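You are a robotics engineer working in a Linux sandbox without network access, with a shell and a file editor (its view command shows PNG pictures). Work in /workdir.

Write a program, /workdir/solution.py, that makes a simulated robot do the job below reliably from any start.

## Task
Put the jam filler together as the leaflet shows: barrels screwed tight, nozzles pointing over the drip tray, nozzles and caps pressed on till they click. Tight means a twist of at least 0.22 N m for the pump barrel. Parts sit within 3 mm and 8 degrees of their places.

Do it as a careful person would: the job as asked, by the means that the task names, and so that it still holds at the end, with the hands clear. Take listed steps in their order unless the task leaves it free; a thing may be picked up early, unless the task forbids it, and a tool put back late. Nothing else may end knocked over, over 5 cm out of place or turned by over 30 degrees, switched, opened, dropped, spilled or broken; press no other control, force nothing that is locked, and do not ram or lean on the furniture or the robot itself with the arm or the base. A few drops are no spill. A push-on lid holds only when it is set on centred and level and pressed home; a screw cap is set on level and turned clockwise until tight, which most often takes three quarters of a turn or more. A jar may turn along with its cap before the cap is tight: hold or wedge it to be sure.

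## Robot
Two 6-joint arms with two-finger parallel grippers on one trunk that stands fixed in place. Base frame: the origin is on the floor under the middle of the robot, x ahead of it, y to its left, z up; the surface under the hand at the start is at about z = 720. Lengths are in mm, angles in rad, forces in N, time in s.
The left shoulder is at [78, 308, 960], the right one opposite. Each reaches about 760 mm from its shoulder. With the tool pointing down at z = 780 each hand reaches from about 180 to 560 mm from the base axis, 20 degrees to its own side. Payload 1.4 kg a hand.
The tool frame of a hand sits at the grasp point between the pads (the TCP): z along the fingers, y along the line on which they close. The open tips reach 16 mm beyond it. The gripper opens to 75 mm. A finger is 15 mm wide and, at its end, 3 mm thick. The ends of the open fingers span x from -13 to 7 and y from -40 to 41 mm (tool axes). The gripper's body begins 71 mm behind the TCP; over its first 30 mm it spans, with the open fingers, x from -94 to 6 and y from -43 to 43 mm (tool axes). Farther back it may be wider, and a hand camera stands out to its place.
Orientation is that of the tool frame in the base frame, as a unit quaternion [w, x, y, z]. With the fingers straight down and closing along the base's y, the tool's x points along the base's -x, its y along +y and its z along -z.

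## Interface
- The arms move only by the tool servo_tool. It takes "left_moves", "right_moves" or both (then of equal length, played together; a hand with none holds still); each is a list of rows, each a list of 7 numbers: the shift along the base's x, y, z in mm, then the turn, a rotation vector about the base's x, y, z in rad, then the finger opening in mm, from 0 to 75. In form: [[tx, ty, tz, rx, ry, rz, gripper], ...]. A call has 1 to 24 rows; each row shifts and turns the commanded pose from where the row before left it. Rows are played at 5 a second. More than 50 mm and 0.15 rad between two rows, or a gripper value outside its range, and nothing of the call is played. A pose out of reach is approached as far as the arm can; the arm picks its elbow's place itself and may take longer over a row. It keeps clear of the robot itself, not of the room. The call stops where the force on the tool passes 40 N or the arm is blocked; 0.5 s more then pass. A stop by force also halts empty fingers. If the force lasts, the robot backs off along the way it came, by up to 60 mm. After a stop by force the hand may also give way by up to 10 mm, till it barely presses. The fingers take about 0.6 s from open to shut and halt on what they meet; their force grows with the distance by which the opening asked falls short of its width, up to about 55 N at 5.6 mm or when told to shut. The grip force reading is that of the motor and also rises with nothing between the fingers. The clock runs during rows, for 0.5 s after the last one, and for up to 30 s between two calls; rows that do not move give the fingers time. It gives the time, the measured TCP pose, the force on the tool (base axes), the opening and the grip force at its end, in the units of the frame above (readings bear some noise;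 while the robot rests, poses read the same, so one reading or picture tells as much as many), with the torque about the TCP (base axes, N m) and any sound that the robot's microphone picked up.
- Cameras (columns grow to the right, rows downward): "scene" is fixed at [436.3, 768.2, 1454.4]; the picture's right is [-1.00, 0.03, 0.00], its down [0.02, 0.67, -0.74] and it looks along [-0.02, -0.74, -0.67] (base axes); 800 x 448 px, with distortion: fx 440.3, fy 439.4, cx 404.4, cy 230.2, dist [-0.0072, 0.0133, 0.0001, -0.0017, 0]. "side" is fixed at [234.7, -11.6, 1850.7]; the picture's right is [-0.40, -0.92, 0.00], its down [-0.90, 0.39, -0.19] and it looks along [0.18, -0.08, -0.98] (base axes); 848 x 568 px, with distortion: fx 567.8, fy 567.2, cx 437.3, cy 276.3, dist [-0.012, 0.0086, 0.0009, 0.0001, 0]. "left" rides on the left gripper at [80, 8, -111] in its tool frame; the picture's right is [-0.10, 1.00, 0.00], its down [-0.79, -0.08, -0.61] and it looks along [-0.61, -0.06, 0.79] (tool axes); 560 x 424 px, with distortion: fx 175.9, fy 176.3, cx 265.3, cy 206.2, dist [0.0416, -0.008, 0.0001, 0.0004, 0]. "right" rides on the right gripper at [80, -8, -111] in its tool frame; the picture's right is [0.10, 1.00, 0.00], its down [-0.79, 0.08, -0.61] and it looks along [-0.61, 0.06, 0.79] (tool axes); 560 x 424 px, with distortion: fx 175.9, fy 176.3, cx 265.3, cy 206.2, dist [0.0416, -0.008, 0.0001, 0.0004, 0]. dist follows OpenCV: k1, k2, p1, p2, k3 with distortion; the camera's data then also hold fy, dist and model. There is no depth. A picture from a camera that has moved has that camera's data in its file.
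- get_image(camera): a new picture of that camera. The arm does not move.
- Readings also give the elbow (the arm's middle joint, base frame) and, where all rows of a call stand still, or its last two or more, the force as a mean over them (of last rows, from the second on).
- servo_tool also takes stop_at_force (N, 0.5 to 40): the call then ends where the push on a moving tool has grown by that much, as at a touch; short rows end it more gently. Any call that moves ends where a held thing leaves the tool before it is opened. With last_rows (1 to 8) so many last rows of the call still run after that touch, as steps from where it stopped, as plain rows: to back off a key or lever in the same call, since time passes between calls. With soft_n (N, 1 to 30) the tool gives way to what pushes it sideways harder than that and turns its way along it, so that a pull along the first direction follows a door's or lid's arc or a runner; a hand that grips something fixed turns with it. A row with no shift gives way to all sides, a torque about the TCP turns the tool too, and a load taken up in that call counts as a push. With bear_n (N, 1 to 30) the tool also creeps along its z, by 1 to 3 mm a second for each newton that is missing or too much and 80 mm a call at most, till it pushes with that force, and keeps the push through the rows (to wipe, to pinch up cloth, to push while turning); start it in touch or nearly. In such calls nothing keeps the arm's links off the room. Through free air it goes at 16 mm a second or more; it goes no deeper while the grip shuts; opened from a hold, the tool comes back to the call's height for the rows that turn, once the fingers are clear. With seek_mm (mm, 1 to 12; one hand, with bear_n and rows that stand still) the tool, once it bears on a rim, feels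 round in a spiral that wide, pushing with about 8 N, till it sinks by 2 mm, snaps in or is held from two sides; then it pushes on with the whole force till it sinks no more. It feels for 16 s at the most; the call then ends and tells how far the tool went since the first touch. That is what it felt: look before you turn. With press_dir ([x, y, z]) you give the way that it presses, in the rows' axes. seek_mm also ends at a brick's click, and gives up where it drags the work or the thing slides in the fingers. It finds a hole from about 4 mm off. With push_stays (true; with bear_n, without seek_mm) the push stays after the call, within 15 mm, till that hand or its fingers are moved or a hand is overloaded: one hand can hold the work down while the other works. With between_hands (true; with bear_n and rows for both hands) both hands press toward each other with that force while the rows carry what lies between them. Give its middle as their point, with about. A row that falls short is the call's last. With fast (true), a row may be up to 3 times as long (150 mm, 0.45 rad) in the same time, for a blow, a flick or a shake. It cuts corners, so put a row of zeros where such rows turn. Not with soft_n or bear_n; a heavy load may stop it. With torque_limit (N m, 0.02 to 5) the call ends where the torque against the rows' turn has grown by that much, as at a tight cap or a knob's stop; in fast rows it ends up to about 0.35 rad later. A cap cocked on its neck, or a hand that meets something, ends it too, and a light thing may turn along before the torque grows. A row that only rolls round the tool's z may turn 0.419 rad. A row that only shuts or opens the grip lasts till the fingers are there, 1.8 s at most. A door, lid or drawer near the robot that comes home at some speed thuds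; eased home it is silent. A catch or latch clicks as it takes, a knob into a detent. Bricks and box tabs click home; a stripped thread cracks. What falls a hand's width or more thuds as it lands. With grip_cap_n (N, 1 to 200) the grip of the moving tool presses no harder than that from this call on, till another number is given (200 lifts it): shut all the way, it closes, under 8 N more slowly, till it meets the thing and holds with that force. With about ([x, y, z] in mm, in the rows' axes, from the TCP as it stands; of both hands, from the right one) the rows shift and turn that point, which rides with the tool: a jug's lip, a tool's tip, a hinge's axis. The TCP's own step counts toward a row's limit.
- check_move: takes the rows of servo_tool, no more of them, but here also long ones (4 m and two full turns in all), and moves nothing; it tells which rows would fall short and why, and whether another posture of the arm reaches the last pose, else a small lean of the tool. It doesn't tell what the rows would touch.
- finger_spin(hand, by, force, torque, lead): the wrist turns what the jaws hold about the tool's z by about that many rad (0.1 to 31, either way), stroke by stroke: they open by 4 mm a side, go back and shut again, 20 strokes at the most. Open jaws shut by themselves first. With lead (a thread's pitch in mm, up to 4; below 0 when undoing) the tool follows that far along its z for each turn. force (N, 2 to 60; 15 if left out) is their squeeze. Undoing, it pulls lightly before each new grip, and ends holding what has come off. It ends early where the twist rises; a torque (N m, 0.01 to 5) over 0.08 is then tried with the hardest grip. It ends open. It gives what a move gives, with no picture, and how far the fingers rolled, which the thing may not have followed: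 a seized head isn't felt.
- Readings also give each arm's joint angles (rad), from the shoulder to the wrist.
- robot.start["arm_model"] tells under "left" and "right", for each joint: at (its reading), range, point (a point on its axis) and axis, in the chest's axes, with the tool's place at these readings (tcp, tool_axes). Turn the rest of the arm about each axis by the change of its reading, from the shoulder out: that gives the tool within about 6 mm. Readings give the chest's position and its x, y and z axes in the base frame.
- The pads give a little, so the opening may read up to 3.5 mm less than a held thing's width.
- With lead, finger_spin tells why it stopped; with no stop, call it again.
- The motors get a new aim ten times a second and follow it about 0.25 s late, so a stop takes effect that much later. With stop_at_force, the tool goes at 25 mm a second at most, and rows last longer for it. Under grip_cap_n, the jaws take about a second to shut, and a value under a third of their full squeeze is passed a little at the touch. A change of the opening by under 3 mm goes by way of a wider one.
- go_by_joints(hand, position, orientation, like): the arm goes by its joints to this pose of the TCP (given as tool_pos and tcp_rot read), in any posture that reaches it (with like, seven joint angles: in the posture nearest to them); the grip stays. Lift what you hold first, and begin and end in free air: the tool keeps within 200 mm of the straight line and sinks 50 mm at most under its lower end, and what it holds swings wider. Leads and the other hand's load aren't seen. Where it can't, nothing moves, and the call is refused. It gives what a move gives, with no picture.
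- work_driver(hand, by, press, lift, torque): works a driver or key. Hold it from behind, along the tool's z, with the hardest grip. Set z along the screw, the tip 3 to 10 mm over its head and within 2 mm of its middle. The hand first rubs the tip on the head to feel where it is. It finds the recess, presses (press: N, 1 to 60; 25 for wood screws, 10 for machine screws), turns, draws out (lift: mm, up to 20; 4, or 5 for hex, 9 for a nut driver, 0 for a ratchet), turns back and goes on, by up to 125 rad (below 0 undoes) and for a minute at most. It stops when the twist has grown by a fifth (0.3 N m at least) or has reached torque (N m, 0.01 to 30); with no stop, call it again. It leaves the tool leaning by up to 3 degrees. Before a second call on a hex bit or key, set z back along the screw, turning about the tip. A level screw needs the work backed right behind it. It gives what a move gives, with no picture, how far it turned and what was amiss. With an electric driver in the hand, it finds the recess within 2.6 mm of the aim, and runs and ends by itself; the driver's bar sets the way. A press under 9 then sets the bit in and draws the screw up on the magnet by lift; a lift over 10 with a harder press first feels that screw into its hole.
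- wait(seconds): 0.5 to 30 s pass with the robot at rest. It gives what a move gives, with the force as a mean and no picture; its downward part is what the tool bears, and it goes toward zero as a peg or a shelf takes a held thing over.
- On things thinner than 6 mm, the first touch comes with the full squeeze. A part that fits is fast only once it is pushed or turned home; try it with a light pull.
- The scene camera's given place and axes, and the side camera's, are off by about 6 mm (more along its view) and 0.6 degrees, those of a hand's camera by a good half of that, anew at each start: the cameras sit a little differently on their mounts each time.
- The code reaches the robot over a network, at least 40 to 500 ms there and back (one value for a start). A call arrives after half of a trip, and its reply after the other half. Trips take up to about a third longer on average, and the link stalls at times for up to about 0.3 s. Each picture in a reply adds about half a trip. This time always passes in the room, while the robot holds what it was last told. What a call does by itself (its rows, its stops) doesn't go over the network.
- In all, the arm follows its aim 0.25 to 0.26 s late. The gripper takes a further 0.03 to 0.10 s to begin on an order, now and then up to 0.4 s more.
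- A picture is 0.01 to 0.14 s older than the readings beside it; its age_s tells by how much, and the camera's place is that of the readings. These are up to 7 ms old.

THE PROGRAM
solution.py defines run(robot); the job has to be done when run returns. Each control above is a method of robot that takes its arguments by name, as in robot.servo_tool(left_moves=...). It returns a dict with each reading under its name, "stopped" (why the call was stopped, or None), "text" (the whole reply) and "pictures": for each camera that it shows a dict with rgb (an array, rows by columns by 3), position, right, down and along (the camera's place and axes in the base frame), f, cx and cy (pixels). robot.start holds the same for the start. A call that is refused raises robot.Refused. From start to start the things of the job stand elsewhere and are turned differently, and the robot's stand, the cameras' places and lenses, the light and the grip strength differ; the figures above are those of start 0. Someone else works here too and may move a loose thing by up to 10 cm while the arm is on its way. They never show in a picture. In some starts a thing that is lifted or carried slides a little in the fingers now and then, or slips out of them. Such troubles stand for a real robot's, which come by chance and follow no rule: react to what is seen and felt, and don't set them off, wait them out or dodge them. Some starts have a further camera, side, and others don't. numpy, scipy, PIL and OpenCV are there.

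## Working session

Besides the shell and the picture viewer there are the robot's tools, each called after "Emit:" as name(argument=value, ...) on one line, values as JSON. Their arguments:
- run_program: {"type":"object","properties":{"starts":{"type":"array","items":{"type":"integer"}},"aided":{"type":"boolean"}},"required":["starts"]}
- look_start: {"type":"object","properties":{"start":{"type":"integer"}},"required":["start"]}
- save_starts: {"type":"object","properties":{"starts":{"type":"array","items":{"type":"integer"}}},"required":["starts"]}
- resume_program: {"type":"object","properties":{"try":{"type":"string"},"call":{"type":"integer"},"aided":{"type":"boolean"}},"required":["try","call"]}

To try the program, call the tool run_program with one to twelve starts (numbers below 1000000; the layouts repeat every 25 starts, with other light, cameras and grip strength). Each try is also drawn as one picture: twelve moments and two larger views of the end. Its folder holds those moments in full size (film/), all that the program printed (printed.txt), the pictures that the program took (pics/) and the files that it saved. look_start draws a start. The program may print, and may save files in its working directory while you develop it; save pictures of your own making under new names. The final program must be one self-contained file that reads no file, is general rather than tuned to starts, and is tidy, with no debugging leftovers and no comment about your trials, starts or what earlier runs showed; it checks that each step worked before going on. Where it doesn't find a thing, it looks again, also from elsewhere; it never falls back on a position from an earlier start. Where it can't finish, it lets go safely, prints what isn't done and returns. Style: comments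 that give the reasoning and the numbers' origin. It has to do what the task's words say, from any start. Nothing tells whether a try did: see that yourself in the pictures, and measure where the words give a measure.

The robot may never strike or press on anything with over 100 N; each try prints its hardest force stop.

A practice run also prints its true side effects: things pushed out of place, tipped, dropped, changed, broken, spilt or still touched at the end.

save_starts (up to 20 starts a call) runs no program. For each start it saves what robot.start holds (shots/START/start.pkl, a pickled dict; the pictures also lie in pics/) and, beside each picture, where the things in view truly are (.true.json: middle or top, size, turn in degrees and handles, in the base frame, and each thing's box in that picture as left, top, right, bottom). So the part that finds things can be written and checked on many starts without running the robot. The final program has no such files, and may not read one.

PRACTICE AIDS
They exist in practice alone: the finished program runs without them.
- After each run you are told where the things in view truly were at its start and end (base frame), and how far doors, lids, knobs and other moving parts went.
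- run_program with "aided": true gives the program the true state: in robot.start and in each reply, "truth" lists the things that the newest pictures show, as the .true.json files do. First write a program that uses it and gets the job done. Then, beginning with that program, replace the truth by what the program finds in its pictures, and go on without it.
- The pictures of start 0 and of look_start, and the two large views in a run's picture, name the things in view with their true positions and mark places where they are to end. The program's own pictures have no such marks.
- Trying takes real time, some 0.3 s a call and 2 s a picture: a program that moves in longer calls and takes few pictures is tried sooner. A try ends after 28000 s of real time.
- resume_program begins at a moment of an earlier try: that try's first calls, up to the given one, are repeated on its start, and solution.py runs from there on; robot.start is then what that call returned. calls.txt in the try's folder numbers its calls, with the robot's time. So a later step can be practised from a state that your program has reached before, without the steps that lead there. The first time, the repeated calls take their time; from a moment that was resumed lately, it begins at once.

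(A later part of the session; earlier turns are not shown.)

```bash
cd /workdir; cat src/m3_world.py src/m4_find.py
```

```text
from m2_shapes import *  #DEV


# --------------------------------------------------------------------------
# Pictures
# --------------------------------------------------------------------------

def lookup(image, uv):
    uv = uv.astype(np.float32)
    flat = np.resize(uv.reshape(-1, 2), (-(-uv[..., 0].size // 2000), 2000, 2))   # remap limits the sides
    out = cv2.remap(image, flat, None, cv2.INTER_LINEAR)
    return out.reshape((-1,) + image.shape[2:])[:uv[..., 0].size].reshape(uv.shape[:-1] + image.shape[2:])


def camera_pose(picture):
    u, _, v = np.linalg.svd(np.array([picture[k] for k in ("right", "down", "along")], float).T)
    pose = shift(picture["position"])
    pose[:3, :3] = u @ v
    return pose


class View:
    """A picture, its lens, and the best guess of where it was taken from."""

    def __init__(self, picture, hand=None):
        self.pose, self.hand = camera_pose(picture), hand
        self.focal = np.array([picture["f"], picture.get("fy", picture["f"])])
        self.centre = np.array([picture["cx"], picture["cy"]])
        self.dist = picture.get("dist", (0.0,) * 5)
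        self.slot = None            # set once the view has a pose of its own in the filter
        self.robot = []             # the robot's own parts, as they stood
        self.maps = {}
        rgb = np.asarray(picture["rgb"], np.float32)
        self.size = np.array(rgb.shape[1::-1])
        # Brightness and colour cast differ, so the table's colour is scaled to (1, 1, 1).
        table = np.stack(np.meshgrid(np.arange(340, 700, 12), np.arange(-450, 550, 12), [TABLE]), -1)
        uv, seen = self.project(table.reshape(-1, 3))
        colours = lookup(rgb, uv[seen]) if seen.sum() > 100 else rgb[::8, ::8].reshape(-1, 3)
        bright = colours.sum(1)
        low, high = np.percentile(bright, (35, 70))
        grey = np.median(colours[(bright >= low) & (bright <= high)], 0)
        self.image = cv2.GaussianBlur(rgb / np.maximum(grey, 5), (0, 0), 0.6)
        self.rgb = picture["rgb"]  #DEV

    def project(self, points, margin=3):
        """Pixels of points in the base frame, and which of them fall into the picture."""
        c = (points - self.pose[:3, 3]) @ self.pose[:3, :3]
        depth = np.maximum(c[..., 2], 1e-3)
        x, y = c[..., 0] / depth, c[..., 1] / depth
        r2 = np.minimum(x * x + y * y, 5.0)         # the lens model folds back beyond the corners
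        k1, k2, p1, p2, k3 = self.dist
        k = 1 + r2 * (k1 + r2 * (k2 + r2 * k3))
        u = self.focal[0] * (x * k + 2 * p1 * x * y + p2 * (r2 + 2 * x * x)) + self.centre[0]
        v = self.focal[1] * (y * k + p1 * (r2 + 2 * y * y) + 2 * p2 * x * y) + self.centre[1]
        seen = ((depth > 12) & (r2 < 5) & (u > margin) & (v > margin)
                & (u < self.size[0] - 1 - margin) & (v < self.size[1] - 1 - margin))
        return np.stack([np.where(seen, u, -9), np.where(seen, v, -9)], -1), seen

    def gradient(self, points):
        """How the pixels (2 rows) of points in view change as the points move."""
        uv = self.project(points, -9)[0]
        return np.stack([(self.project(points + 0.02 * axis, -9)[0] - uv) / 0.02 for axis in np.eye(3)], -1)

    def lead(self, paint):
        """By how much red, green or blue leads the other two. That is nothing on any grey, light or dark."""
        return np.maximum(self.image[..., paint] - np.delete(self.image, paint, 2).max(2), 0)

    def colour(self, paint, uv, blur=0.0):
        """How much these pixels look like this paint, from 0 to 1."""
        if ("colour", paint, blur) not in self.maps:
            top = self.image.max(2)
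            amount = (0.6 - top) * 5 if paint == DARK else (self.lead(paint) / (top + 0.15) - 0.12) * (3, 5, 6)[paint]
            amount = (np.clip(amount, 0, 1) * 255).astype(np.uint8)
            self.maps["colour", paint, blur] = cv2.GaussianBlur(amount, (0, 0), blur) if blur else amount
        return lookup(self.maps["colour", paint, blur], uv) / np.float32(255)

    def slopes(self, paint, uv):
        """The picture's blurred gradient at these pixels, in the direction of this paint."""
        key = "slopes", min(paint, DARK)
        if key not in self.maps:
            shade = 1.5 * self.lead(paint) if paint < DARK else self.image @ PAINTS[DARK]
            shade = cv2.GaussianBlur(shade, (0, 0), 0.8)
            self.maps[key] = np.dstack([cv2.Sobel(shade, -1, *d, scale=500) for d in ((1, 0), (0, 1))]).astype(np.int16)
        return lookup(self.maps[key], uv) / np.float32(-4000 if paint == LIGHT else 4000)

    def nearest_edges(self, uv, normal, paint, spread):
        """Along each normal, the offset (px) and steepness of the likeliest edge of that paint."""
        reach = np.ceil(2.2 * spread.max()) + 1.5
        s = np.arange(-reach, reach + 0.1, 0.5)
        line = uv[:, None] + s[:, None] * normal[:, None]
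        sideways = (normal[:, ::-1] * (0.7, -0.7))[:, None]
        profile = (lookup(self.image, line + sideways) + lookup(self.image, line - sideways)) / 2
        fall = profile[:, :-2] - profile[:, 2:]
        steep = np.where((paint == STEEL)[:, None], np.abs(fall.mean(2)), (fall @ PAINTS[paint][..., None])[..., 0])
        a, b, c = steep[:, :-2], steep[:, 1:-1], steep[:, 2:]
        merit = ((b >= a) & (b > c)) * np.sqrt(np.clip(b, 0, 0.4)) * np.exp(-0.5 * (s[2:-2] / spread[:, None]) ** 2)
        best = np.arange(len(uv)), merit.argmax(1)
        a, b, c = a[best], b[best], c[best]
        return s[2:-2][best[1]] + 0.25 * (a - c) / np.minimum(a - 2 * b + c, -1e-6), b * (merit[best] > 0.01)


class Edges:
    """Edge points of the model: whose they are, where, along and outward, their paint, weight and length,
    and whether they are outline."""

    def __init__(self, *columns):
        self.columns = columns
        self.owner, self.point, self.along, self.out, self.paint, self.weight, self.length, self.outer = columns[:8]

    def only(self, keep):
        return Edges(*(c[keep] for c in self.columns))

    def seen_by(self, view):
        """Add the pixel, the outward normal there, and how a shift of the point moves it along that."""
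        self.uv, gradient = view.project(self.point)[0], view.gradient(self.point)
        along, out = ((gradient @ v[..., None])[..., 0] for v in (self.along, self.out))
        self.normal = along[:, ::-1] * (1, -1) / (norm(along)[:, None] + 1e-9)
        self.normal *= np.where((self.normal * out).sum(1) < 0, -1, 1)[:, None]
        self.gradient = (self.normal[:, None] @ gradient)[:, 0]
        self.weight = self.weight * np.minimum(norm(along) * self.length / 4, 1)
        return self


# --------------------------------------------------------------------------
# The world model: one Kalman filter over the arms' errors and all poses
# --------------------------------------------------------------------------

class Thing:
    """A rigid thing. Its pose is given in its holder: another thing, a hand, or (None) the room."""

    def __init__(self, kind, pose, holder=None):
        self.kind, self.shape, self.pose, self.holder = kind, SHAPES.get(kind), pose, holder
        self.slot = None
        self.fitted = False         # whether it has gone into the filler


def screws(pose, axes=np.eye(3)):
    """How six small steps of a pose (shifts along the axes, turns about them through its origin)
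    move space: each column is (v, w) with dX = v + w x X."""
    return np.block([[axes, np.cross(pose[:3, 3], axes.T).T], [np.zeros((3, 3)), axes]])


# An arm's errors: joint zeros, play, where the arm stands, the camera's mount, and sag per lever.
ZERO, PLAY, STAND, MOUNT, SAG = slice(0, 6), slice(6, 12), slice(12, 15), slice(15, 21), slice(21, 24)
PLAY_SPREAD = np.array([2.0, 2.0, 3.0, 3.5, 3.5, 4.0]) * 1e-3
ARM_SPREAD = np.r_[[0.02] * 3, [0.06] * 3, PLAY_SPREAD, [10.0] * 3, [3.5] * 3, [0.005] * 3, [0.008] * 3]
EDGE_NOISE = 0.5                    # px, for 4 px of a clear edge
NARROW, WIDE = (4, 2.2, 1.3, 0.9), (8, 5, 3, 2, 1.3, 0.9)       # px; how far edges are looked for, round by round


def agreement(seen, things):
    """From what a fit returned: the share of these things' outline that was found, and how much was due."""
    due, share = np.array([seen.get(t, (0, 0)) for t in things]).T
    return due @ share / (due.sum() + 1e-6), due.sum()


def doubtful(seen, things, least, enough):
    """Whether enough of these things' outline was due, and less than the least share was found."""
    share, due = agreement(seen, things)
    return due > enough and share < least


class World:
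    def __init__(self):
        self.things = []
        self.errors = {h: np.zeros(len(ARM_SPREAD)) for h in HANDS}
        self.arm_slot = {h: np.arange(len(ARM_SPREAD)) + i * len(ARM_SPREAD) for i, h in enumerate(HANDS)}
        # Blur makes outlines seem a little larger or smaller than they are. Unless that is learnt for each
        # shape, it passes for distance: 0.3 mm on a radius of 15 mm is 3 mm at a hand camera's range.
        self.swell = np.zeros(len(SHAPES))
        self.swell_slot = np.arange(len(SHAPES)) + 2 * len(ARM_SPREAD)
        self.cov = np.diag(np.r_[ARM_SPREAD, ARM_SPREAD, [0.4] * len(SHAPES)] ** 2)
        self.posed = []             # the things and views that have a slot in cov
        self.joints, self.width, self.mount, self.fixed, self.frame_cache = {}, {}, {}, {}, {}

    # ---- the arms

    @staticmethod
    def levers(hand, q):
        """Gravity's lever (in 100 mm) on the elbow and the next two joints, through the gripper."""
        frames = chain(hand, q)
        points, axes = joint_lines(hand, frames)
        middle = apply(frames[-1], [(-44.0, 0, -110)])
        return np.cross(axes, middle - points)[..., 2:5, 2] / -100

    def joint_error(self, hand, q):
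        e = self.errors[hand]
        error = e[ZERO] + e[PLAY] + 0 * q
        error[..., 2:5] += e[SAG] * self.levers(hand, q)
        return error

    def read(self, hand, pose):
        """Take in the tool pose that the motors give. The joints' play changes as they move."""
        q = inverse(hand, pose)[0]
        keep = np.exp(-np.abs(q - self.joints.get(hand, q)) / 0.25 - 0.02)
        slot = self.arm_slot[hand][PLAY]
        self.errors[hand][PLAY] *= keep
        self.cov[slot] *= keep[:, None]
        self.cov[:, slot] *= keep
        self.cov[slot, slot] += (1 - keep ** 2) * PLAY_SPREAD ** 2
        self.joints[hand] = q

    def frames(self, hand):
        q, errors = self.joints[hand], self.errors[hand]
        key = q.tobytes() + errors.tobytes()
        if self.frame_cache.get(hand, (None,))[0] != key:
            self.frame_cache[hand] = key, [shift(errors[STAND]) @ f for f in chain(hand, q + self.joint_error(hand, q))]
        return self.frame_cache[hand][1]

    def tool(self, hand):
        """Where the tool truly is."""
        return self.frames(hand)[-1]

    def pose_at(self, hand, q):
        """Where the tool truly is at these joint readings."""
        return shift(self.errors[hand][STAND]) @ forward(hand, q + self.joint_error(hand, q))

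    def joints_for(self, hand, pose):
        """The joint readings at which the tool truly has this pose, and their room to the limits."""
        q, room = inverse(hand, shift(-self.errors[hand][STAND]) @ pose)
        q = q - self.joint_error(hand, q)
        return q, np.minimum(room, np.minimum(np.minimum(q - JOINT_LOW, JOINT_HIGH - q).min(-1), q[..., 2] - 0.44))

    def robot_parts(self, hand):
        """The arm as things: the gripper held in the hand, the links standing in the room."""
        frames = self.frames(hand)
        return ([Thing(("finger", s), shift(0, s * self.width[hand] / 2, 0), hand) for s in (-1, 1)]
                + [Thing("palm", np.eye(4), hand), Thing("upper arm", frames[1]),
                   Thing("forearm", frames[2]), Thing("wrist", frames[3])])

    # ---- poses and their uncertainty

    def pose(self, thing):
        if thing is None:
            return np.eye(4)
        if isinstance(thing, str):
            return self.tool(thing)
        return self.pose(thing.holder) @ thing.pose

    def leverage(self, thing):
        """How each number in the filter moves this thing, hand or view (6 rows as in screws)."""
        out = np.zeros((6, len(self.cov)))
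        if isinstance(thing, str):
            points, axes = joint_lines(thing, self.frames(thing))
            joints, slot = np.vstack([np.cross(points, axes).T, axes.T]), self.arm_slot[thing]
            out[:, slot[ZERO]] = out[:, slot[PLAY]] = joints
            out[:3, slot[STAND]] = np.eye(3)
            out[:, slot[SAG]] = joints[:, 2:5] * self.levers(thing, self.joints[thing])
        elif isinstance(thing, View):
            if thing.slot is None:
                out = self.leverage(thing.hand)
                out[:, self.arm_slot[thing.hand][MOUNT]] = screws(thing.pose, self.tool(thing.hand)[:3, :3])
            else:
                out[:, thing.slot] = screws(thing.pose)
        elif thing is not None:
            out = self.leverage(thing.holder)
            if thing.slot is not None:
                out[:, thing.slot] = screws(self.pose(thing), self.pose(thing.holder)[:3, :3])
        return out

    def give_slot(self, item, spread=np.zeros(6), tied=None):
        """Enter a pose into the filter: tied (6 rows) to what is there, with that much more doubt."""
        tied = np.zeros((6, len(self.cov))) if tied is None else tied
        cross = tied @ self.cov
        if item.slot is None:
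            item.slot = np.arange(6) + len(self.cov)
            self.cov, cross, tied = np.pad(self.cov, (0, 6)), np.pad(cross, ((0, 0), (0, 6))), np.pad(tied, ((0, 0), (0, 6)))
            self.posed.append(item)
        self.cov[item.slot], self.cov[:, item.slot] = cross, cross.T
        self.cov[np.ix_(item.slot, item.slot)] = cross @ tied.T + np.diag(np.square(spread))

    def drop_slot(self, item):
        self.cov = np.delete(np.delete(self.cov, item.slot, 0), item.slot, 1)
        self.posed.remove(item)
        for other in self.posed:
            other.slot = other.slot - 6 * (other.slot > item.slot)
        item.slot = None

    def put(self, thing, holder, pose, spread):
        """Say where a thing is in a holder, and how well that is known."""
        thing.holder, thing.pose = holder, pose
        self.give_slot(thing, spread)
        if thing not in self.things:
            self.things.append(thing)
        return thing

    def forget(self, thing):
        self.things.remove(thing)
        self.drop_slot(thing)

    def doubt(self, thing, spread, pivot=None):
        """The thing may have shifted, and turned about its origin or a pivot, by that much in its holder."""
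        spread = np.diag(np.asarray(spread, float))
        if pivot is not None:
            spread[:3, 3:] = np.cross(spread[3:, 3:], thing.pose[:3, 3] - pivot).T
        self.cov[np.ix_(thing.slot, thing.slot)] += spread @ spread.T

    def hand_over(self, thing, holder):
        """The thing stays where it is, and goes with another holder from now on."""
< truncated lines 300-356 >
...       pose = self.pose(thing)
            points, along, out, paint, weight, outer = thing.shape.outline(apply(inv(pose), view.pose[:3, 3]))
            points = points + self.swell[KINDS.index(thing.kind)] * outer[:, None] * out
            columns.append((np.full(len(points), i), apply(pose, points), along @ pose[:3, :3].T,
                            out @ pose[:3, :3].T, paint, weight, thing.shape.edges[:, 15], outer,
                            np.arange(len(points)),  #DEV
                            ))
        e = Edges(*(np.concatenate(c) for c in zip(*columns)))
        e = e.only((e.weight > 0) & view.project(e.point, 6)[1])
        # The gripper's solids are drawn generously and would hide its own edges.
        but = np.array([t if t in view.robot else None for t in things])[e.owner]
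        screens = things if alone else dict.fromkeys(things + self.things + view.robot)
        return e.only(~self.hidden(view.pose[:3, 3], e.point, screens, but)).seen_by(view)

    def fit(self, view, things=None, spreads=NARROW):
        """Update the filter so that the model's edges lie on the picture's, searching ever more narrowly.

        Returns for each thing how much edge should show (in lengths of 4 px) and the share found.
        """
        if things is None:
            things = self.things + [p for p in view.robot if view.hand and p.holder == view.hand]
        total = np.zeros(len(self.cov))
        for spread in spreads:
            e = self.edges(view, things)
            if len(e.point) < 5:
                return {thing: (0.0, 0.0) for thing in things}
            camera, push = self.leverage(view), np.hstack([e.gradient, np.cross(e.point, e.gradient)])
            slopes = np.zeros((len(push), len(self.cov)))
            for i in np.unique(e.owner):
                own = e.owner == i
                slopes[own] = push[own] @ (self.leverage(things[i]) - camera)
                slopes[own, self.swell_slot[KINDS.index(things[i].kind)]] = ((e.gradient * e.out).sum(1) * e.outer)[own]
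            used = np.flatnonzero(np.abs(slopes).max(0) > 1e-7)
            slopes, prior = slopes[:, used], self.cov[np.ix_(used, used)]
            window = np.minimum(spread, np.sqrt(((slopes @ prior) * slopes).sum(1) * 3 + 0.8))
            offset, steep = view.nearest_edges(e.uv, e.normal, e.paint, window)
            clear = steep ** 2 / (steep ** 2 + 0.05 ** 2)
            target, miss = offset + slopes @ total[used], offset
            for _ in range(4):
                weight = e.weight * clear / (1 + (miss / (0.7 * window)) ** 2) ** 2 / EDGE_NOISE ** 2
                info = slopes.T @ (slopes * weight[:, None])
                blend = np.eye(len(used)) + info @ prior
                pull = np.linalg.solve(blend, slopes.T @ (weight * target))
                miss = target - slopes @ (prior @ pull)
            step = self.cov[:, used] @ pull - total
            self.correct(step, view)
            total += step
        self.cov -= self.cov[:, used] @ np.linalg.solve(blend, info) @ self.cov[used]
        self.cov = (self.cov + self.cov.T) / 2
        self.last = e, miss, steep, things  #DEV
        found = (np.abs(miss) < 0.8) & (steep > 0.035)
        due, got = (np.bincount(e.owner, e.weight * k, len(things)) for k in (1, found))
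        return {thing: (due[i], got[i] / max(due[i], 1e-6)) for i, thing in enumerate(things)}

    def aim(self, view):
        """A hand's camera may look several degrees off at first, too far for the edges to be matched:
        try turns of it, keep the one that puts the most spots on their colours, and feed it to the filter."""
        spots = {paint: np.vstack([np.zeros((0, 3))] + [apply(self.pose(t), t.shape.spots) for t in self.things
                                                       if t.shape.paint == paint and t.holder not in HANDS and t.kind != "rack"])
                 for paint in (RED, GREEN, BLUE)}
        eye, best = view.pose[:3, 3], np.zeros(3)
        for degrees, count, blur in ((1.5, 6, 2.5), (0.5, 3, 1.0)):
            steps = np.radians(degrees) * np.arange(-count, count + 1)
            turns = best + np.stack(np.meshgrid(steps, steps, steps), -1).reshape(-1, 3)
            back = Rotation.from_rotvec(turns).as_matrix()
            score = -0.5 * (norm(turns) / 0.1) ** 2
            for paint, points in spots.items():
                if len(points):
                    score += view.colour(paint, view.project(eye + (points - eye) @ back)[0], blur).sum(1)
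            best = turns[score.argmax()]
        # The turn found stands for shifts as well, so it is the spots' pixels that are measured.
        points = np.vstack(list(spots.values()))
        goal, seen = view.project(eye + (points - eye) @ Rotation.from_rotvec(best).as_matrix())
        total = np.zeros(len(self.cov))
        for _ in range(3):
            uv, still = view.project(points)
            pts, miss = points[seen & still], (goal - uv)[seen & still].ravel()
            gradient = view.gradient(pts).reshape(-1, 3)
            slopes = -np.hstack([gradient, np.cross(pts.repeat(2, 0), gradient)]) @ self.leverage(view)
            gain = self.cov @ slopes.T @ np.linalg.inv(slopes @ self.cov @ slopes.T + 36 * np.eye(len(miss)))
            step = gain @ (miss + slopes @ total) - total
            self.correct(step, view)
            total += step

    def snapshot(self):
        return (self.cov.copy(), {h: e.copy() for h, e in self.errors.items()}, self.swell,
                [(item, item.pose) for item in self.posed])

    def restore(self, snapshot, view):
        cov, errors, self.swell, poses = snapshot
        self.cov, self.errors = cov.copy(), {h: e.copy() for h, e in errors.items()}
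        for item, pose in poses:
            item.pose = pose
        self.correct(np.zeros(len(cov)), view)

    def family(self, fixture):
        return [t for t in self.things if fixture in (t, t.holder)]

    def take_in(self, view, anew=False):
        """Fit a picture. If what stands in the room doesn't match, try in turn what would explain that: more
        play in the joints or a fixture that has slid; an elbow that stands up to 0.06 rad higher than it reads,
        as it can at full stretch; and, with anew, a camera that looks several degrees off.
        Returns what fit does, or None (and learns nothing) where all that fails."""
        before, best = self.snapshot(), (0.5, None, self.snapshot())
        standing = [t for t in self.things if t.holder not in HANDS]
        astray = []
        for level in range(2 if not view.hand else 5 if anew else 4):
            self.restore(before, view)
            if level and view.hand:
                slot = self.arm_slot[view.hand][PLAY]
                self.cov[slot, slot] += (0.02 if level == 4 else 0.012) ** 2
                self.errors[view.hand][PLAY][2] -= (0, 0, 0.03, 0.06, 0)[level]
                self.correct(np.zeros(len(self.cov)), view)
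            for fixture in astray if level == 1 else ():
                self.doubt(fixture, [4, 4, 0, 0, 0, 0.02])
            if level == 4:
                self.aim(view)
            seen = self.fit(view, spreads=WIDE if level else NARROW)
            # No single thing is to decide, since it may have been moved; an empty picture passes.
            due, share = np.array([(min(seen[t][0], 40), seen[t][1]) for t in standing] + [(8, 0.6)]).T
            score = due @ share / due.sum()
            astray = [t for t in standing if t.kind in FIXTURES and doubtful(seen, self.family(t), 0.45, 40)]
            self.level = level  #DEV
            if score > 0.5 and not astray:
                return seen
            if score - 0.05 * level > best[0]:
                best = score - 0.05 * level, seen, self.snapshot()
        self.restore(best[2], view)
        self.level = 9  #DEV
        return best[1]
from m3_world import *  #DEV


# --------------------------------------------------------------------------
# Finding things
# --------------------------------------------------------------------------

REACHABLE = (245.0, 830.0, -560.0, 700.0)       # the part of the table that is searched: x from, to, y from, to
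GRID = 3.0                                      # mm; about a pixel or two in a view of the whole table
HERE = np.zeros((1, 3))


def grid(xs, ys, z=0.0):
    return np.stack(np.meshgrid(xs, ys, [z], indexing="ij"), -1)[:, :, 0]


def on_table(x, y, yaw=0.0):
    return shift(x, y, TABLE) @ turn(2, yaw)


def around(pose, reach):
    return pose[0, 3] - reach, pose[0, 3] + reach, pose[1, 3] - reach, pose[1, 3] + reach


def edge_scores(world, views, thing, offsets=HERE, alone=False):
    """The share of the thing's outline that the views show, with the thing shifted by each offset."""
    got, due = np.zeros(len(offsets)), np.full(len(offsets), 6.0)
    for view in views:
        e = world.edges(view, [thing], alone)
        stride = 1 + len(e.point) // 70
        for paint in np.unique(e.paint):
            pick = np.flatnonzero(e.paint == paint)[::stride]
            uv, seen = view.project(e.point[pick] + offsets[:, None])
            slope, normal = view.slopes(paint, uv), e.normal[pick].astype(np.float32)
            across = -(slope[..., 0] * normal[:, 0] + slope[..., 1] * normal[:, 1])
            along = np.abs(slope[..., 0] * normal[:, 1] - slope[..., 1] * normal[:, 0])
            clear = np.clip((np.abs(across) if paint == STEEL else across) - along, 0, None)
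            got += (clear / (clear + 0.03)) @ e.weight[pick] * stride
            due += (0.3 + 0.7 * seen) @ e.weight[pick] * stride
    return got / due


def colour_votes(world, views, paint, points):
    """For each point, how much the views that can see it agree that it has this paint."""
    got, due = np.zeros(len(points)), np.full(len(points), 0.1)
    for view in views:
        uv, seen = view.project(points)
        amount = view.colour(paint, uv)
        seen[seen] = ~world.hidden(view.pose[:3, 3], points[seen], world.things + view.robot)
        got += amount * seen
        due += seen
    return got / due


def by_colour(world, views, kind, area, count):
    """Places in the area where the kind's spots have their colour, and its surroundings have not."""
    shape = SHAPES[kind]
    pad = norm(shape.spots[:, :2]).max() + 20
    places = grid(np.arange(area[0] - pad, area[1] + pad, GRID), np.arange(area[2] - pad, area[3] + pad, GRID),
                  TABLE + shape.spots[0, 2])
    votes = np.vstack([colour_votes(world, views, shape.paint, rows.reshape(-1, 3)).reshape(rows.shape[:2])
                       for rows in np.array_split(places, 1 + places.size // 100000)]).astype(np.float32)
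    half = int(pad / GRID)
    cells = grid(*[np.arange(-half, half + 1) * GRID] * 2)
    yaws = np.arange(1 if kind in ROUND else 48 if kind in ("rack", "nozzle") else 24) * np.pi / 24
    best, which = np.full(votes.shape, -1, np.float32), np.zeros(votes.shape)
    for yaw in yaws:
        gap = norm(cells[:, :, None, :2] - apply(turn(2, yaw), shape.spots)[:, :2]).min(2)
        inside, outside = gap < GRID, (gap > 15) & (gap < 19)
        score = cv2.filter2D(votes, -1, inside / inside.sum() - 0.7 * outside / outside.sum())
        which[score > best], best = yaw, np.maximum(score, best)
    peaks = np.argwhere((best == cv2.dilate(best, np.ones((9, 9)))) & (best > 0.35))
    peaks = sorted(map(tuple, peaks), key=lambda p: -best[p])
    return [(on_table(*places[p][:2], which[p]), best[p]) for p in peaks
            if area[0] <= places[p][0] <= area[1] and area[2] <= places[p][1] <= area[3]][:count]


def by_edges(world, views, kind, area, count, yaws=(0.0,)):
    """Places in the area where the kind's outline shows. The outline is drawn anew for each 100 mm tile."""
    found = []
    tile = grid(*[np.arange(-16, 17) * GRID] * 2)
    for x in np.arange(area[0] + 48, area[1] + 48, 33 * GRID):
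        for y in np.arange(area[2] + 48, area[3] + 48, 33 * GRID):
            near = sorted(views, key=lambda v: norm(v.pose[:3, 3] - (x, y, TABLE)) / v.focal[0]
                          + 9 * ~v.project(np.array([x, y, TABLE]))[1])[:4]
            for yaw in yaws:
                score = edge_scores(world, near, Thing(kind, on_table(x, y, yaw)), tile.reshape(-1, 3), True)
                score = score.reshape(tile.shape[:2])
                for p in map(tuple, np.argwhere(score == cv2.dilate(score, np.ones((11, 11))))):
                    found.append((on_table(x + tile[p][0], y + tile[p][1], yaw), score[p]))
    kept = []
    for pose, score in sorted(found, key=lambda f: -f[1])[:30 * count]:
        if len(kept) < count and not overlaps(world, Thing(kind, pose)) and all(
                norm((pose - other)[:3, 3]) > 12 for other, _ in kept):
            kept.append((pose, score))
    return kept


def overlaps(world, thing):
    """Whether the thing would stand in something that is already known."""
    pose = world.pose(thing)
    inner = apply(pose, (thing.shape.corners - thing.shape.ball[0]) * 0.7 + thing.shape.ball[0])
    for other in world.things:
        back = inv(world.pose(other))
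        if other is not thing and other.kind != "room" and other.holder not in HANDS and (
                other.shape.distance(apply(back, inner)).min() < -1
                or norm((back @ pose)[:3, 3]) < 15 and other.kind == thing.kind):
            return True
    return False


def refine(world, views, thing, reach):
    """The best score that the thing's outline gets near its pose, and the pose that gets it."""
    steps = np.arange(-reach, reach + 1, GRID / 2)
    offsets = grid(steps, steps).reshape(-1, 3)
    pose, own = world.pose(thing), thing.pose
    best = (-1.0, pose)
    for yaw in [0.0] if thing.kind in ROUND and lean_of(pose) < 0.1 else (0.0, -0.04, 0.04, -0.08, 0.08):
        turned = stepped(pose, np.array([0, 0, 0, 0, 0, yaw]))
        thing.pose = inv(world.pose(thing.holder)) @ turned
        score = edge_scores(world, views, thing, offsets)
        best = max(best, (score.max(), shift(offsets[score.argmax()]) @ turned), key=lambda b: b[0])
    thing.pose = own
    return best


def candidates(world, views, kind, area, count, yaw=0.0):
    """Likely poses of upright things of this kind in the area, as (score, pose), the best first.
    The score is that of the outline, less where the colour is poor."""
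    if len(SHAPES[kind].spots):
        rough = [(pose, min(colour + 0.2, 1)) for pose, colour in by_colour(world, views, kind, area, count + 3)]
    elif kind in ROUND:
        rough = [(pose, 1) for pose, _ in by_edges(world, views, kind, area, count + 8)]
    else:
        rough = [(pose, 1) for pose, _ in by_edges(world, views, kind, area, count + 2, yaw + np.radians(range(-9, 10, 3)))]
    fine = [(*refine(world, views, Thing(kind, pose), 9), colour) for pose, colour in rough]
    return sorted(((score * colour, pose) for score, pose, colour in fine), key=lambda c: -c[0])
```

```bash
cd /workdir; sed -n 296,360p src/m3_world.py; cat src/m5_plan.py
```

```text
        self.cov[np.ix_(thing.slot, thing.slot)] += spread @ spread.T

    def hand_over(self, thing, holder):
        """The thing stays where it is, and goes with another holder from now on."""
        pose = self.pose(thing)
        tied = np.linalg.solve(screws(pose, self.pose(holder)[:3, :3]), self.leverage(thing) - self.leverage(holder))
        thing.holder, thing.pose = holder, inv(self.pose(holder)) @ pose
        self.give_slot(thing, tied=tied)

    def keep_view(self, view, camera=None):
        """Give a view a pose of its own, so that it can serve after the arms have moved on."""
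        view.robot = [Thing(p.kind, self.pose(p)) for p in view.robot]
        self.give_slot(view, tied=np.linalg.solve(screws(view.pose), self.leverage(camera or view)))

    def correct(self, step, view):
        for hand in HANDS:
            self.errors[hand] += step[self.arm_slot[hand]]
        self.swell = self.swell + step[self.swell_slot]
        for item in self.posed:
            item.pose = stepped(item.pose, step[item.slot])
        if view.slot is None:
            view.pose = self.tool(view.hand) @ stepped(self.mount[view.hand], self.errors[view.hand][MOUNT])

    # ---- pictures

    def new_view(self, camera, picture):
        view = View(picture, camera if camera in HANDS else None)
        if view.hand:
            self.read(camera, view.pose @ inv(self.mount[camera]))
            self.correct(np.zeros(len(self.cov)), view)
        view.robot = [part for hand in HANDS for part in self.robot_parts(hand)]
        self.cov[self.swell_slot, self.swell_slot] += 0.04 ** 2     # it changes with what lies behind the edge
        if not view.hand:
            if camera not in self.fixed:
                self.fixed[camera] = Thing("camera", view.pose)
                self.give_slot(self.fixed[camera], [6.0] * 3 + [0.011] * 3)     # the task's 6 mm and 0.6 degrees
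            view.pose = self.fixed[camera].pose
            self.keep_view(view, self.fixed[camera])
        return view

    def hidden(self, eye, points, screens, but=None):
        """Which points the screens hide from the eye; but names, for each point, a thing that is not to count."""
        rays = (points - eye) / norm(points - eye)[:, None]
        hit = np.zeros(len(points), bool)
        for thing in screens:
            pose = self.pose(thing)
            middle, size = apply(pose, thing.shape.ball[0]), thing.shape.ball[1]
            far = norm(middle - eye)
            near = ~hit & ((size >= far) | (rays @ (middle - eye) > np.sqrt(max(far ** 2 - size ** 2, 0))))
            if but is not None:
                near &= but != thing
            if near.any():
                back = inv(pose)
                hit[near] = thing.shape.hides(apply(back, eye), apply(back, points[near]))
        return hit

    def edges(self, view, things, alone=False):
        """The edge points of these things that the view should show, with the rest of the room there or not."""
        columns = []
        for i, thing in enumerate(things):
            pose = self.pose(thing)
            points, along, out, paint, weight, outer = thing.shape.outline(apply(inv(pose), view.pose[:3, 3]))
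            points = points + self.swell[KINDS.index(thing.kind)] * outer[:, None] * out
            columns.append((np.full(len(points), i), apply(pose, points), along @ pose[:3, :3].T,
                            out @ pose[:3, :3].T, paint, weight, thing.shape.edges[:, 15], outer,
from m4_find import *  #DEV
from collections import namedtuple
from functools import lru_cache


# --------------------------------------------------------------------------
# Planning: what is in the way, how to hold a part, which way to go
# --------------------------------------------------------------------------

AMPLE = 25.0                        # mm; more clearance than this is not worked out
TRUNK = Thing("trunk", np.eye(4))
FINGERTIPS = np.array([0.0, 0.0, 10.0])         # the middle of the pads' ends, in the tool's frame


def other_hand(hand):
    return HANDS[hand == "left"]


def park_pose(hand):
    """Drawn in over the robot's own edge of the table, clear of the other arm's work and of the walls."""
    return shift(240, 400 if hand == "left" else -330, 990) @ tool(0, 0)


def parked(hand):
    frames = chain(hand, inverse(hand, park_pose(hand))[0])
    return [Thing(kind, frames[i]) for kind, i in (("upper arm", 1), ("forearm", 2), ("wrist", 3), ("palm", -1))]


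PARKED = {hand: parked(hand) for hand in HANDS}


@lru_cache
def finger_balls(opening):
    """Balls (x, y, z, radius) over both fingers. The radii are margins, which grow away from the tips."""
    zs, backs, thicks = np.array(FINGER[::-1], float).T
    balls = []
    for z in np.linspace(16, -58, 11):
        back, thick = np.interp(z, zs, backs), np.interp(z, zs, thicks)
        for i, x in enumerate(np.linspace(7, back, int((7 - back) / 12) + 2)):
            for y in (0, thick) if i == 0 or x == back else (thick,):
                balls += [(x, sign * (opening / 2 + y), z, 1.5 + (16 - z) / 20) for sign in (-1, 1)]
    return np.array(balls)


def body_balls(hand):
    """Balls over the gripper's body, its motor, the camera's stalk and, last, the camera."""
    return np.array([(x, y, -86, 21) for x in np.linspace(-79, -9, 5) for y in np.linspace(-30, 30, 4)]
                    + [(-44, 0, z, 40) for z in (-115, -145, -175)]
                    + [(x, 0, -120, 17) for x in (0, 18, 36, 54, 72)] + [(92, 8 * SIDE[hand], -116, 25)], float)


def gaps(world, points, radii, things):
    """For each row of balls, its least distance from the things."""
    least = np.full(len(points), AMPLE)
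    for thing in things:
        pose = world.pose(thing)
        middle, size = thing.shape.ball
        row, ball = np.nonzero(norm(points - apply(pose, middle)) < size + radii + AMPLE)
        if len(row):
            np.minimum.at(least, row, thing.shape.distance(apply(inv(pose), points[row, ball])) - radii[ball])
    return least


def clearance(world, hand, poses, q, opening, part=None, carried=False):
    """How far the arm keeps from everything in these tool poses. The fingers may graze the table, and touch
    the part. The other arm is parked meanwhile, and the robot won't come within some 30 mm of it."""
    things = [t for t in world.things if t is not part and t.holder not in HANDS] + [TRUNK]
    rough = [t for t in things if t.kind == "room"]     # drawn so generously that a part may stand inside it
    frames = chain(hand, q)
    fingers, body = finger_balls(round(opening)), body_balls(hand)
    links = np.concatenate([apply(frames[2], [(x, 0, 55.0) for x in (0, 80, 160)]),
                            apply(frames[3], [(0, 0, 0), (0, 0, -WRIST), (60, 0, -WRIST)])], 1)
    bulk = np.concatenate([apply(poses, body[:, :3]), links], 1), np.r_[body[:, 3], [60.0] * 3, [50.0] * 3]
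    tips = apply(poses, fingers[:, :3]), fingers[:, 3]
    found = [gaps(world, *bulk, things), (bulk[0][..., 2] - bulk[1]).min(1) - TABLE,
             gaps(world, bulk[0], bulk[1] + 30, PARKED[other_hand(hand)]),
             gaps(world, *tips, [t for t in things if t not in rough]), np.maximum(5 + gaps(world, *tips, rough), 1),
             np.where((tips[0][..., 2] - tips[1]).min(1) > TABLE - 3.5, AMPLE, -AMPLE)]
    camera = apply(poses, body[-1:, :3])
    for link, frame in (("upper arm", frames[1]), ("forearm", frames[2])):
        found.append(SHAPES[link].distance(apply(inv(frame), camera)[:, 0]) - body[-1, 3])
    if carried:
        corners = apply(poses, apply(part.pose, part.shape.corners))
        found.append(gaps(world, corners, np.full(corners.shape[1], 4.0), things))
    return np.min(found, 0)


# A way to hold a part: the tool's pose in the part's frame, the width between the pads,
# and the openings to come with and to leave with.
Grip = namedtuple("Grip", "pose width opening release tilt")

# Where each kind is held: x, y, heading, the height of the fingertips above its foot, and the width there.
# The hopper is wider than the jaws and the tray lies close by the block, so these are pinched by a wall.
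HOLDS = {
    "tray": [(53.7, 0, h, 9, 2.5) for h in (-np.pi / 2, np.pi / 2)] + [(0, y, 0, 9, 2.5) for y in (-23.7, 23.7)],
    "nozzle": [(0, 0, h, 19.5, 20.4) for h in np.radians(np.arange(-45, 46, 7.5))],
    "valve": [(0, 0, 0, 12.3, 13.2)],
    "ring": [(0, 0, 0, 0.8, 45.6)],
    "barrel": [(0, 0, 0, 42, 41.5)],
    "piston": [(0, 0, 0, 58, 14)],
    "bar": [(0, 0, 0, 10, 20.4), (0, 0, np.pi / 2, 11.5, 62)],
    "cap": [(0, 0, 0, 6, 22.6)],
    "hopper": [(0, y, 0, 101, 4) for y in (-43, 43)],
    "follower": [(0, 0, 0, 44, 16.8)],
    "lid": [(0, 0, 0, 15, 18.6)],
}
TILTS = np.radians(np.arange(-10, 66, 5))


def grips(kind):
    """The arms reach the filler only with the tool leaning forward, so each hold comes in many tilts.
    The lowest corner of the fingertips stays at the hold's height, with the pads' middle on the part's."""
    out = []
    for x, y, heading, height, width in HOLDS[kind]:
        for tilt in TILTS:
            pose = (shift(x, y, height) @ turn(2, heading) @ shift(-7 * (1 - tilt / 0.8), 0, 0)
                    @ tool(0, tilt) @ shift(-7, 0, -16))
            out.append(Grip(pose, width, min(width + 19, 75), width + 9, tilt))
    return out


def twins(kind):
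    """The turns about its axis that leave a part as it was."""
    return turn(2, np.linspace(0, 2 * np.pi, 48 if kind in ROUND else 1 if kind == "nozzle" else 2, endpoint=False))


class Site:
    """A pose of a part with the way straight up from it, and what it costs a hand to hold the part there:
    for each grip and each of the part's twins, more near the joints' limits, and inf beyond them.
    A part is never held quite as planned, so once it is in the hand, the margins are let off by slack (mm)."""

    def __init__(self, world, hand, part, pose, rise, ways, slack=0.0):
        self.world, self.hand, self.part, self.slack = world, hand, part, slack
        self.poses = (shift(0, 0, np.linspace(0, rise, 3))[:, None, None] @ pose @ twins(part.kind)
                      @ np.array([g.pose for g in ways])[:, None])
        self.q, room = world.joints_for(hand, self.poses)
        room, q = room.min(0), self.q[0]
        self.costs = np.where(room > 0.02 - slack / 100, 3 * np.clip(1 - room / 0.3, 0, None) ** 2
                              + 0.15 * q[..., 5] ** 2 + 0.5 * (q[..., 4] - np.pi / 2) ** 2
                              + 6 * np.clip(0.85 - q[..., 2], 0, None) ** 2, np.inf)

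    def blind(self):
        """For each grip and twin, the share of the way down on which the hand's camera can't see the part."""
        eyes = apply(self.poses, body_balls(self.hand)[-1:, :3]).reshape(-1, 3)
        others = [t for t in self.world.things if t not in (self.part, self.part.holder) and t.kind != "room"]
        middle = apply(self.world.pose(self.part), self.part.shape.ball[0])
        return self.world.hidden(middle, eyes, others).reshape(self.poses.shape[:3]).mean(0)

    def best(self, i, opening):
        """The cost of grip i with what is in the way counted in, and the twin that gives it."""
        costs, able = self.costs[i].copy(), np.isfinite(self.costs[i])
        if not able.any():
            return np.inf, None
        gap = clearance(self.world, self.hand, self.poses[:, i, able].reshape(-1, 4, 4),
                        self.q[:, i, able].reshape(-1, 6), opening, self.part).reshape(3, -1).min(0)
        costs[able] += np.where(gap > -self.slack, 4 * np.clip(1 - gap / 9, 0, None) ** 2, np.inf)
        return costs.min(), twins(self.part.kind)[costs.argmin()]


# A plan: which hand holds the part how, and as which of its twins it is taken up and set down.
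Plan = namedtuple("Plan", "cost hand grip take give")


def best_plan(world, part, goal, rise, failed=()):
    """The cheapest way for one hand to take the part to the goal, which it enters from rise above.
    Setting down counts more than taking up, an upright tool sees and presses better than a leaning one,
    and what is like the plans that failed is shunned."""
    ways, tries, best = grips(part.kind), [], Plan(np.inf, None, None, None, None)
    for hand in HANDS:
        take, give = Site(world, hand, part, world.pose(part), 50, ways), Site(world, hand, part, goal, rise, ways)
        take.costs += 3 * take.blind()
        for i, grip in enumerate(ways):
            own = 2.5 * grip.tilt ** 2 + sum(0.3 + 0.6 * (abs(p.grip.tilt - grip.tilt) < 0.05) for p in failed if p.hand == hand)
            tries.append((own + take.costs[i].min() + 1.5 * give.costs[i].min(), own, i, take, give))
    for least, own, i, take, give in sorted(tries, key=lambda t: t[0]):
        if least >= best.cost:
            break
        (a, first), (b, second) = take.best(i, ways[i].opening), give.best(i, ways[i].release)
        if own + a + 1.5 * b < best.cost:
            best = Plan(own + a + 1.5 * b, take.hand, ways[i], first, second)
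    return best


def stroke_plan(world, hand, barrel, pose):
    """How this hand can best turn a barrel that has this pose: the merit, the grip, and the headings at which
    a stroke begins and ends. Long strokes are best, by an upright tool, and not at the arm's full stretch."""
    ways, best = grips("barrel"), (-np.inf, None, 0, 0)
    site = Site(world, hand, barrel, pose, 12, ways)
    headings = wrap(yaw_of(twins("barrel")))
    order = np.argsort(headings)
    for i, grip in enumerate(ways):
        free = site.costs[i] < 2.4
        if free.any():
            free[free] = clearance(world, hand, site.poses[0, i, free], site.q[0, i, free], grip.opening, barrel) > 3
        for able, bonus in ((free, 0), (free & (site.q[:, i, :, 2].min(0) > 0.68), 1.2)):
            for run in np.split(order, np.flatnonzero(~able[order])):
                run = headings[run[able[run]]]
                if len(run) > 3:
                    middle, half = (run[0] + run[-1]) / 2, min((run[-1] - run[0]) / 2, 1.2)
                    merit = bonus + 2 * half - abs(grip.tilt)
                    best = max(best, (merit, grip, middle + half, middle - half), key=lambda b: b[0])
    return best


def free_places(world, hand, part, near):
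    """Points of the table with room for the part and the fingers, the handiest first."""
    places = grid(np.arange(300, 520, 30), np.arange(-420, 500, 30), TABLE).reshape(-1, 3)
    posts = places[:, None] + np.array([4, 15, 40])[:, None] * UP
    others = [t for t in world.things if t is not part and t.holder not in HANDS]
    room = gaps(world, posts, np.full(3, norm(part.shape.corners[:, :2]).max() + 20), others)
    cost = norm(places[:, :2] - (380, 220 * SIDE[hand])) + 0.3 * norm(places[:, :2] - near[:2]) - 6 * room
    return places[[i for i in np.argsort(cost) if room[i] > 0]]


def within_reach(world, hand, pose, spare=0.15):
    """The joints for this pose, drawn back toward the shoulder as far as is needed."""
    back = (shoulder(hand) - pose[:3, 3]) * (1, 1, 0)
    q, room = world.joints_for(hand, shift(np.arange(0, 240, 4)[:, None] * back / norm(back)) @ pose)
    return q[np.argmax(np.minimum(room, spare) - 1e-4 * np.arange(len(room)))]


def route(world, hand, goal, opening, part=None):
    """Joint angles at the corners of a way to the goal: up, across and down. It crosses above the tallest
    loose part, since one may have been moved, and higher where that clears the filler better."""
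    ends = world.tool(hand), goal
    first, last = world.joints[hand], world.joints_for(hand, goal)[0]
    below = np.vstack([finger_balls(round(opening))[:, :3], body_balls(hand)[-1:, :3] + (18, 0, 18)]
                      + ([apply(part.pose, part.shape.corners)] if part else []))
    hang = max(p[2, 3] - apply(p, below)[:, 2].min() for p in ends)
    near = norm(ends[0][:2, 3] - goal[:2, 3]) < 40
    best = (-np.inf, None)
    for floor in ([0] if near else []) + [110, 140, 170, 200, 230, 260]:
        tops = [within_reach(world, hand, shift(0, 0, TABLE + floor + hang - p[2, 3]) @ p)
                if p[2, 3] < TABLE + floor + hang else q for p, q in zip(ends, (first, last))]
        corners = np.array([first, *tops, last])
        q = np.vstack([np.linspace(a, b, int(np.abs(b - a).max() / 0.035) + 2) for a, b in zip(corners, corners[1:])])
        poses = world.pose_at(hand, q)
        gap = clearance(world, hand, poses, q, opening, part, part is not None)
        # The ends are as they are; away from them the arm is to keep more and more distance.
        away = np.minimum(*(norm(poses[:, :3, 3] - p[:3, 3]) / 4 + g for p, g in zip(ends, gap[[0, -1]])))
        merit = (gap - np.minimum(away, 20)).min()
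        if merit > best[0] + 1:
            best = merit, corners
        if merit > -3:
            break
    return best[1]


def overhead(world, hand, pose, load):
    """The pose, raised as far as that keeps the arm clearer of everything and it still reaches."""
    rises = np.arange(0, 140, 20)
    q = np.array([within_reach(world, hand, shift(0, 0, rise) @ pose) for rise in rises])
    poses = world.pose_at(hand, q)
    gap = np.minimum(clearance(world, hand, poses, q, 75, load, load is not None), 20)
    return poses[np.argmax(gap - 0.1 * rises - 100 * (world.joints_for(hand, poses)[1] < 0))]
```

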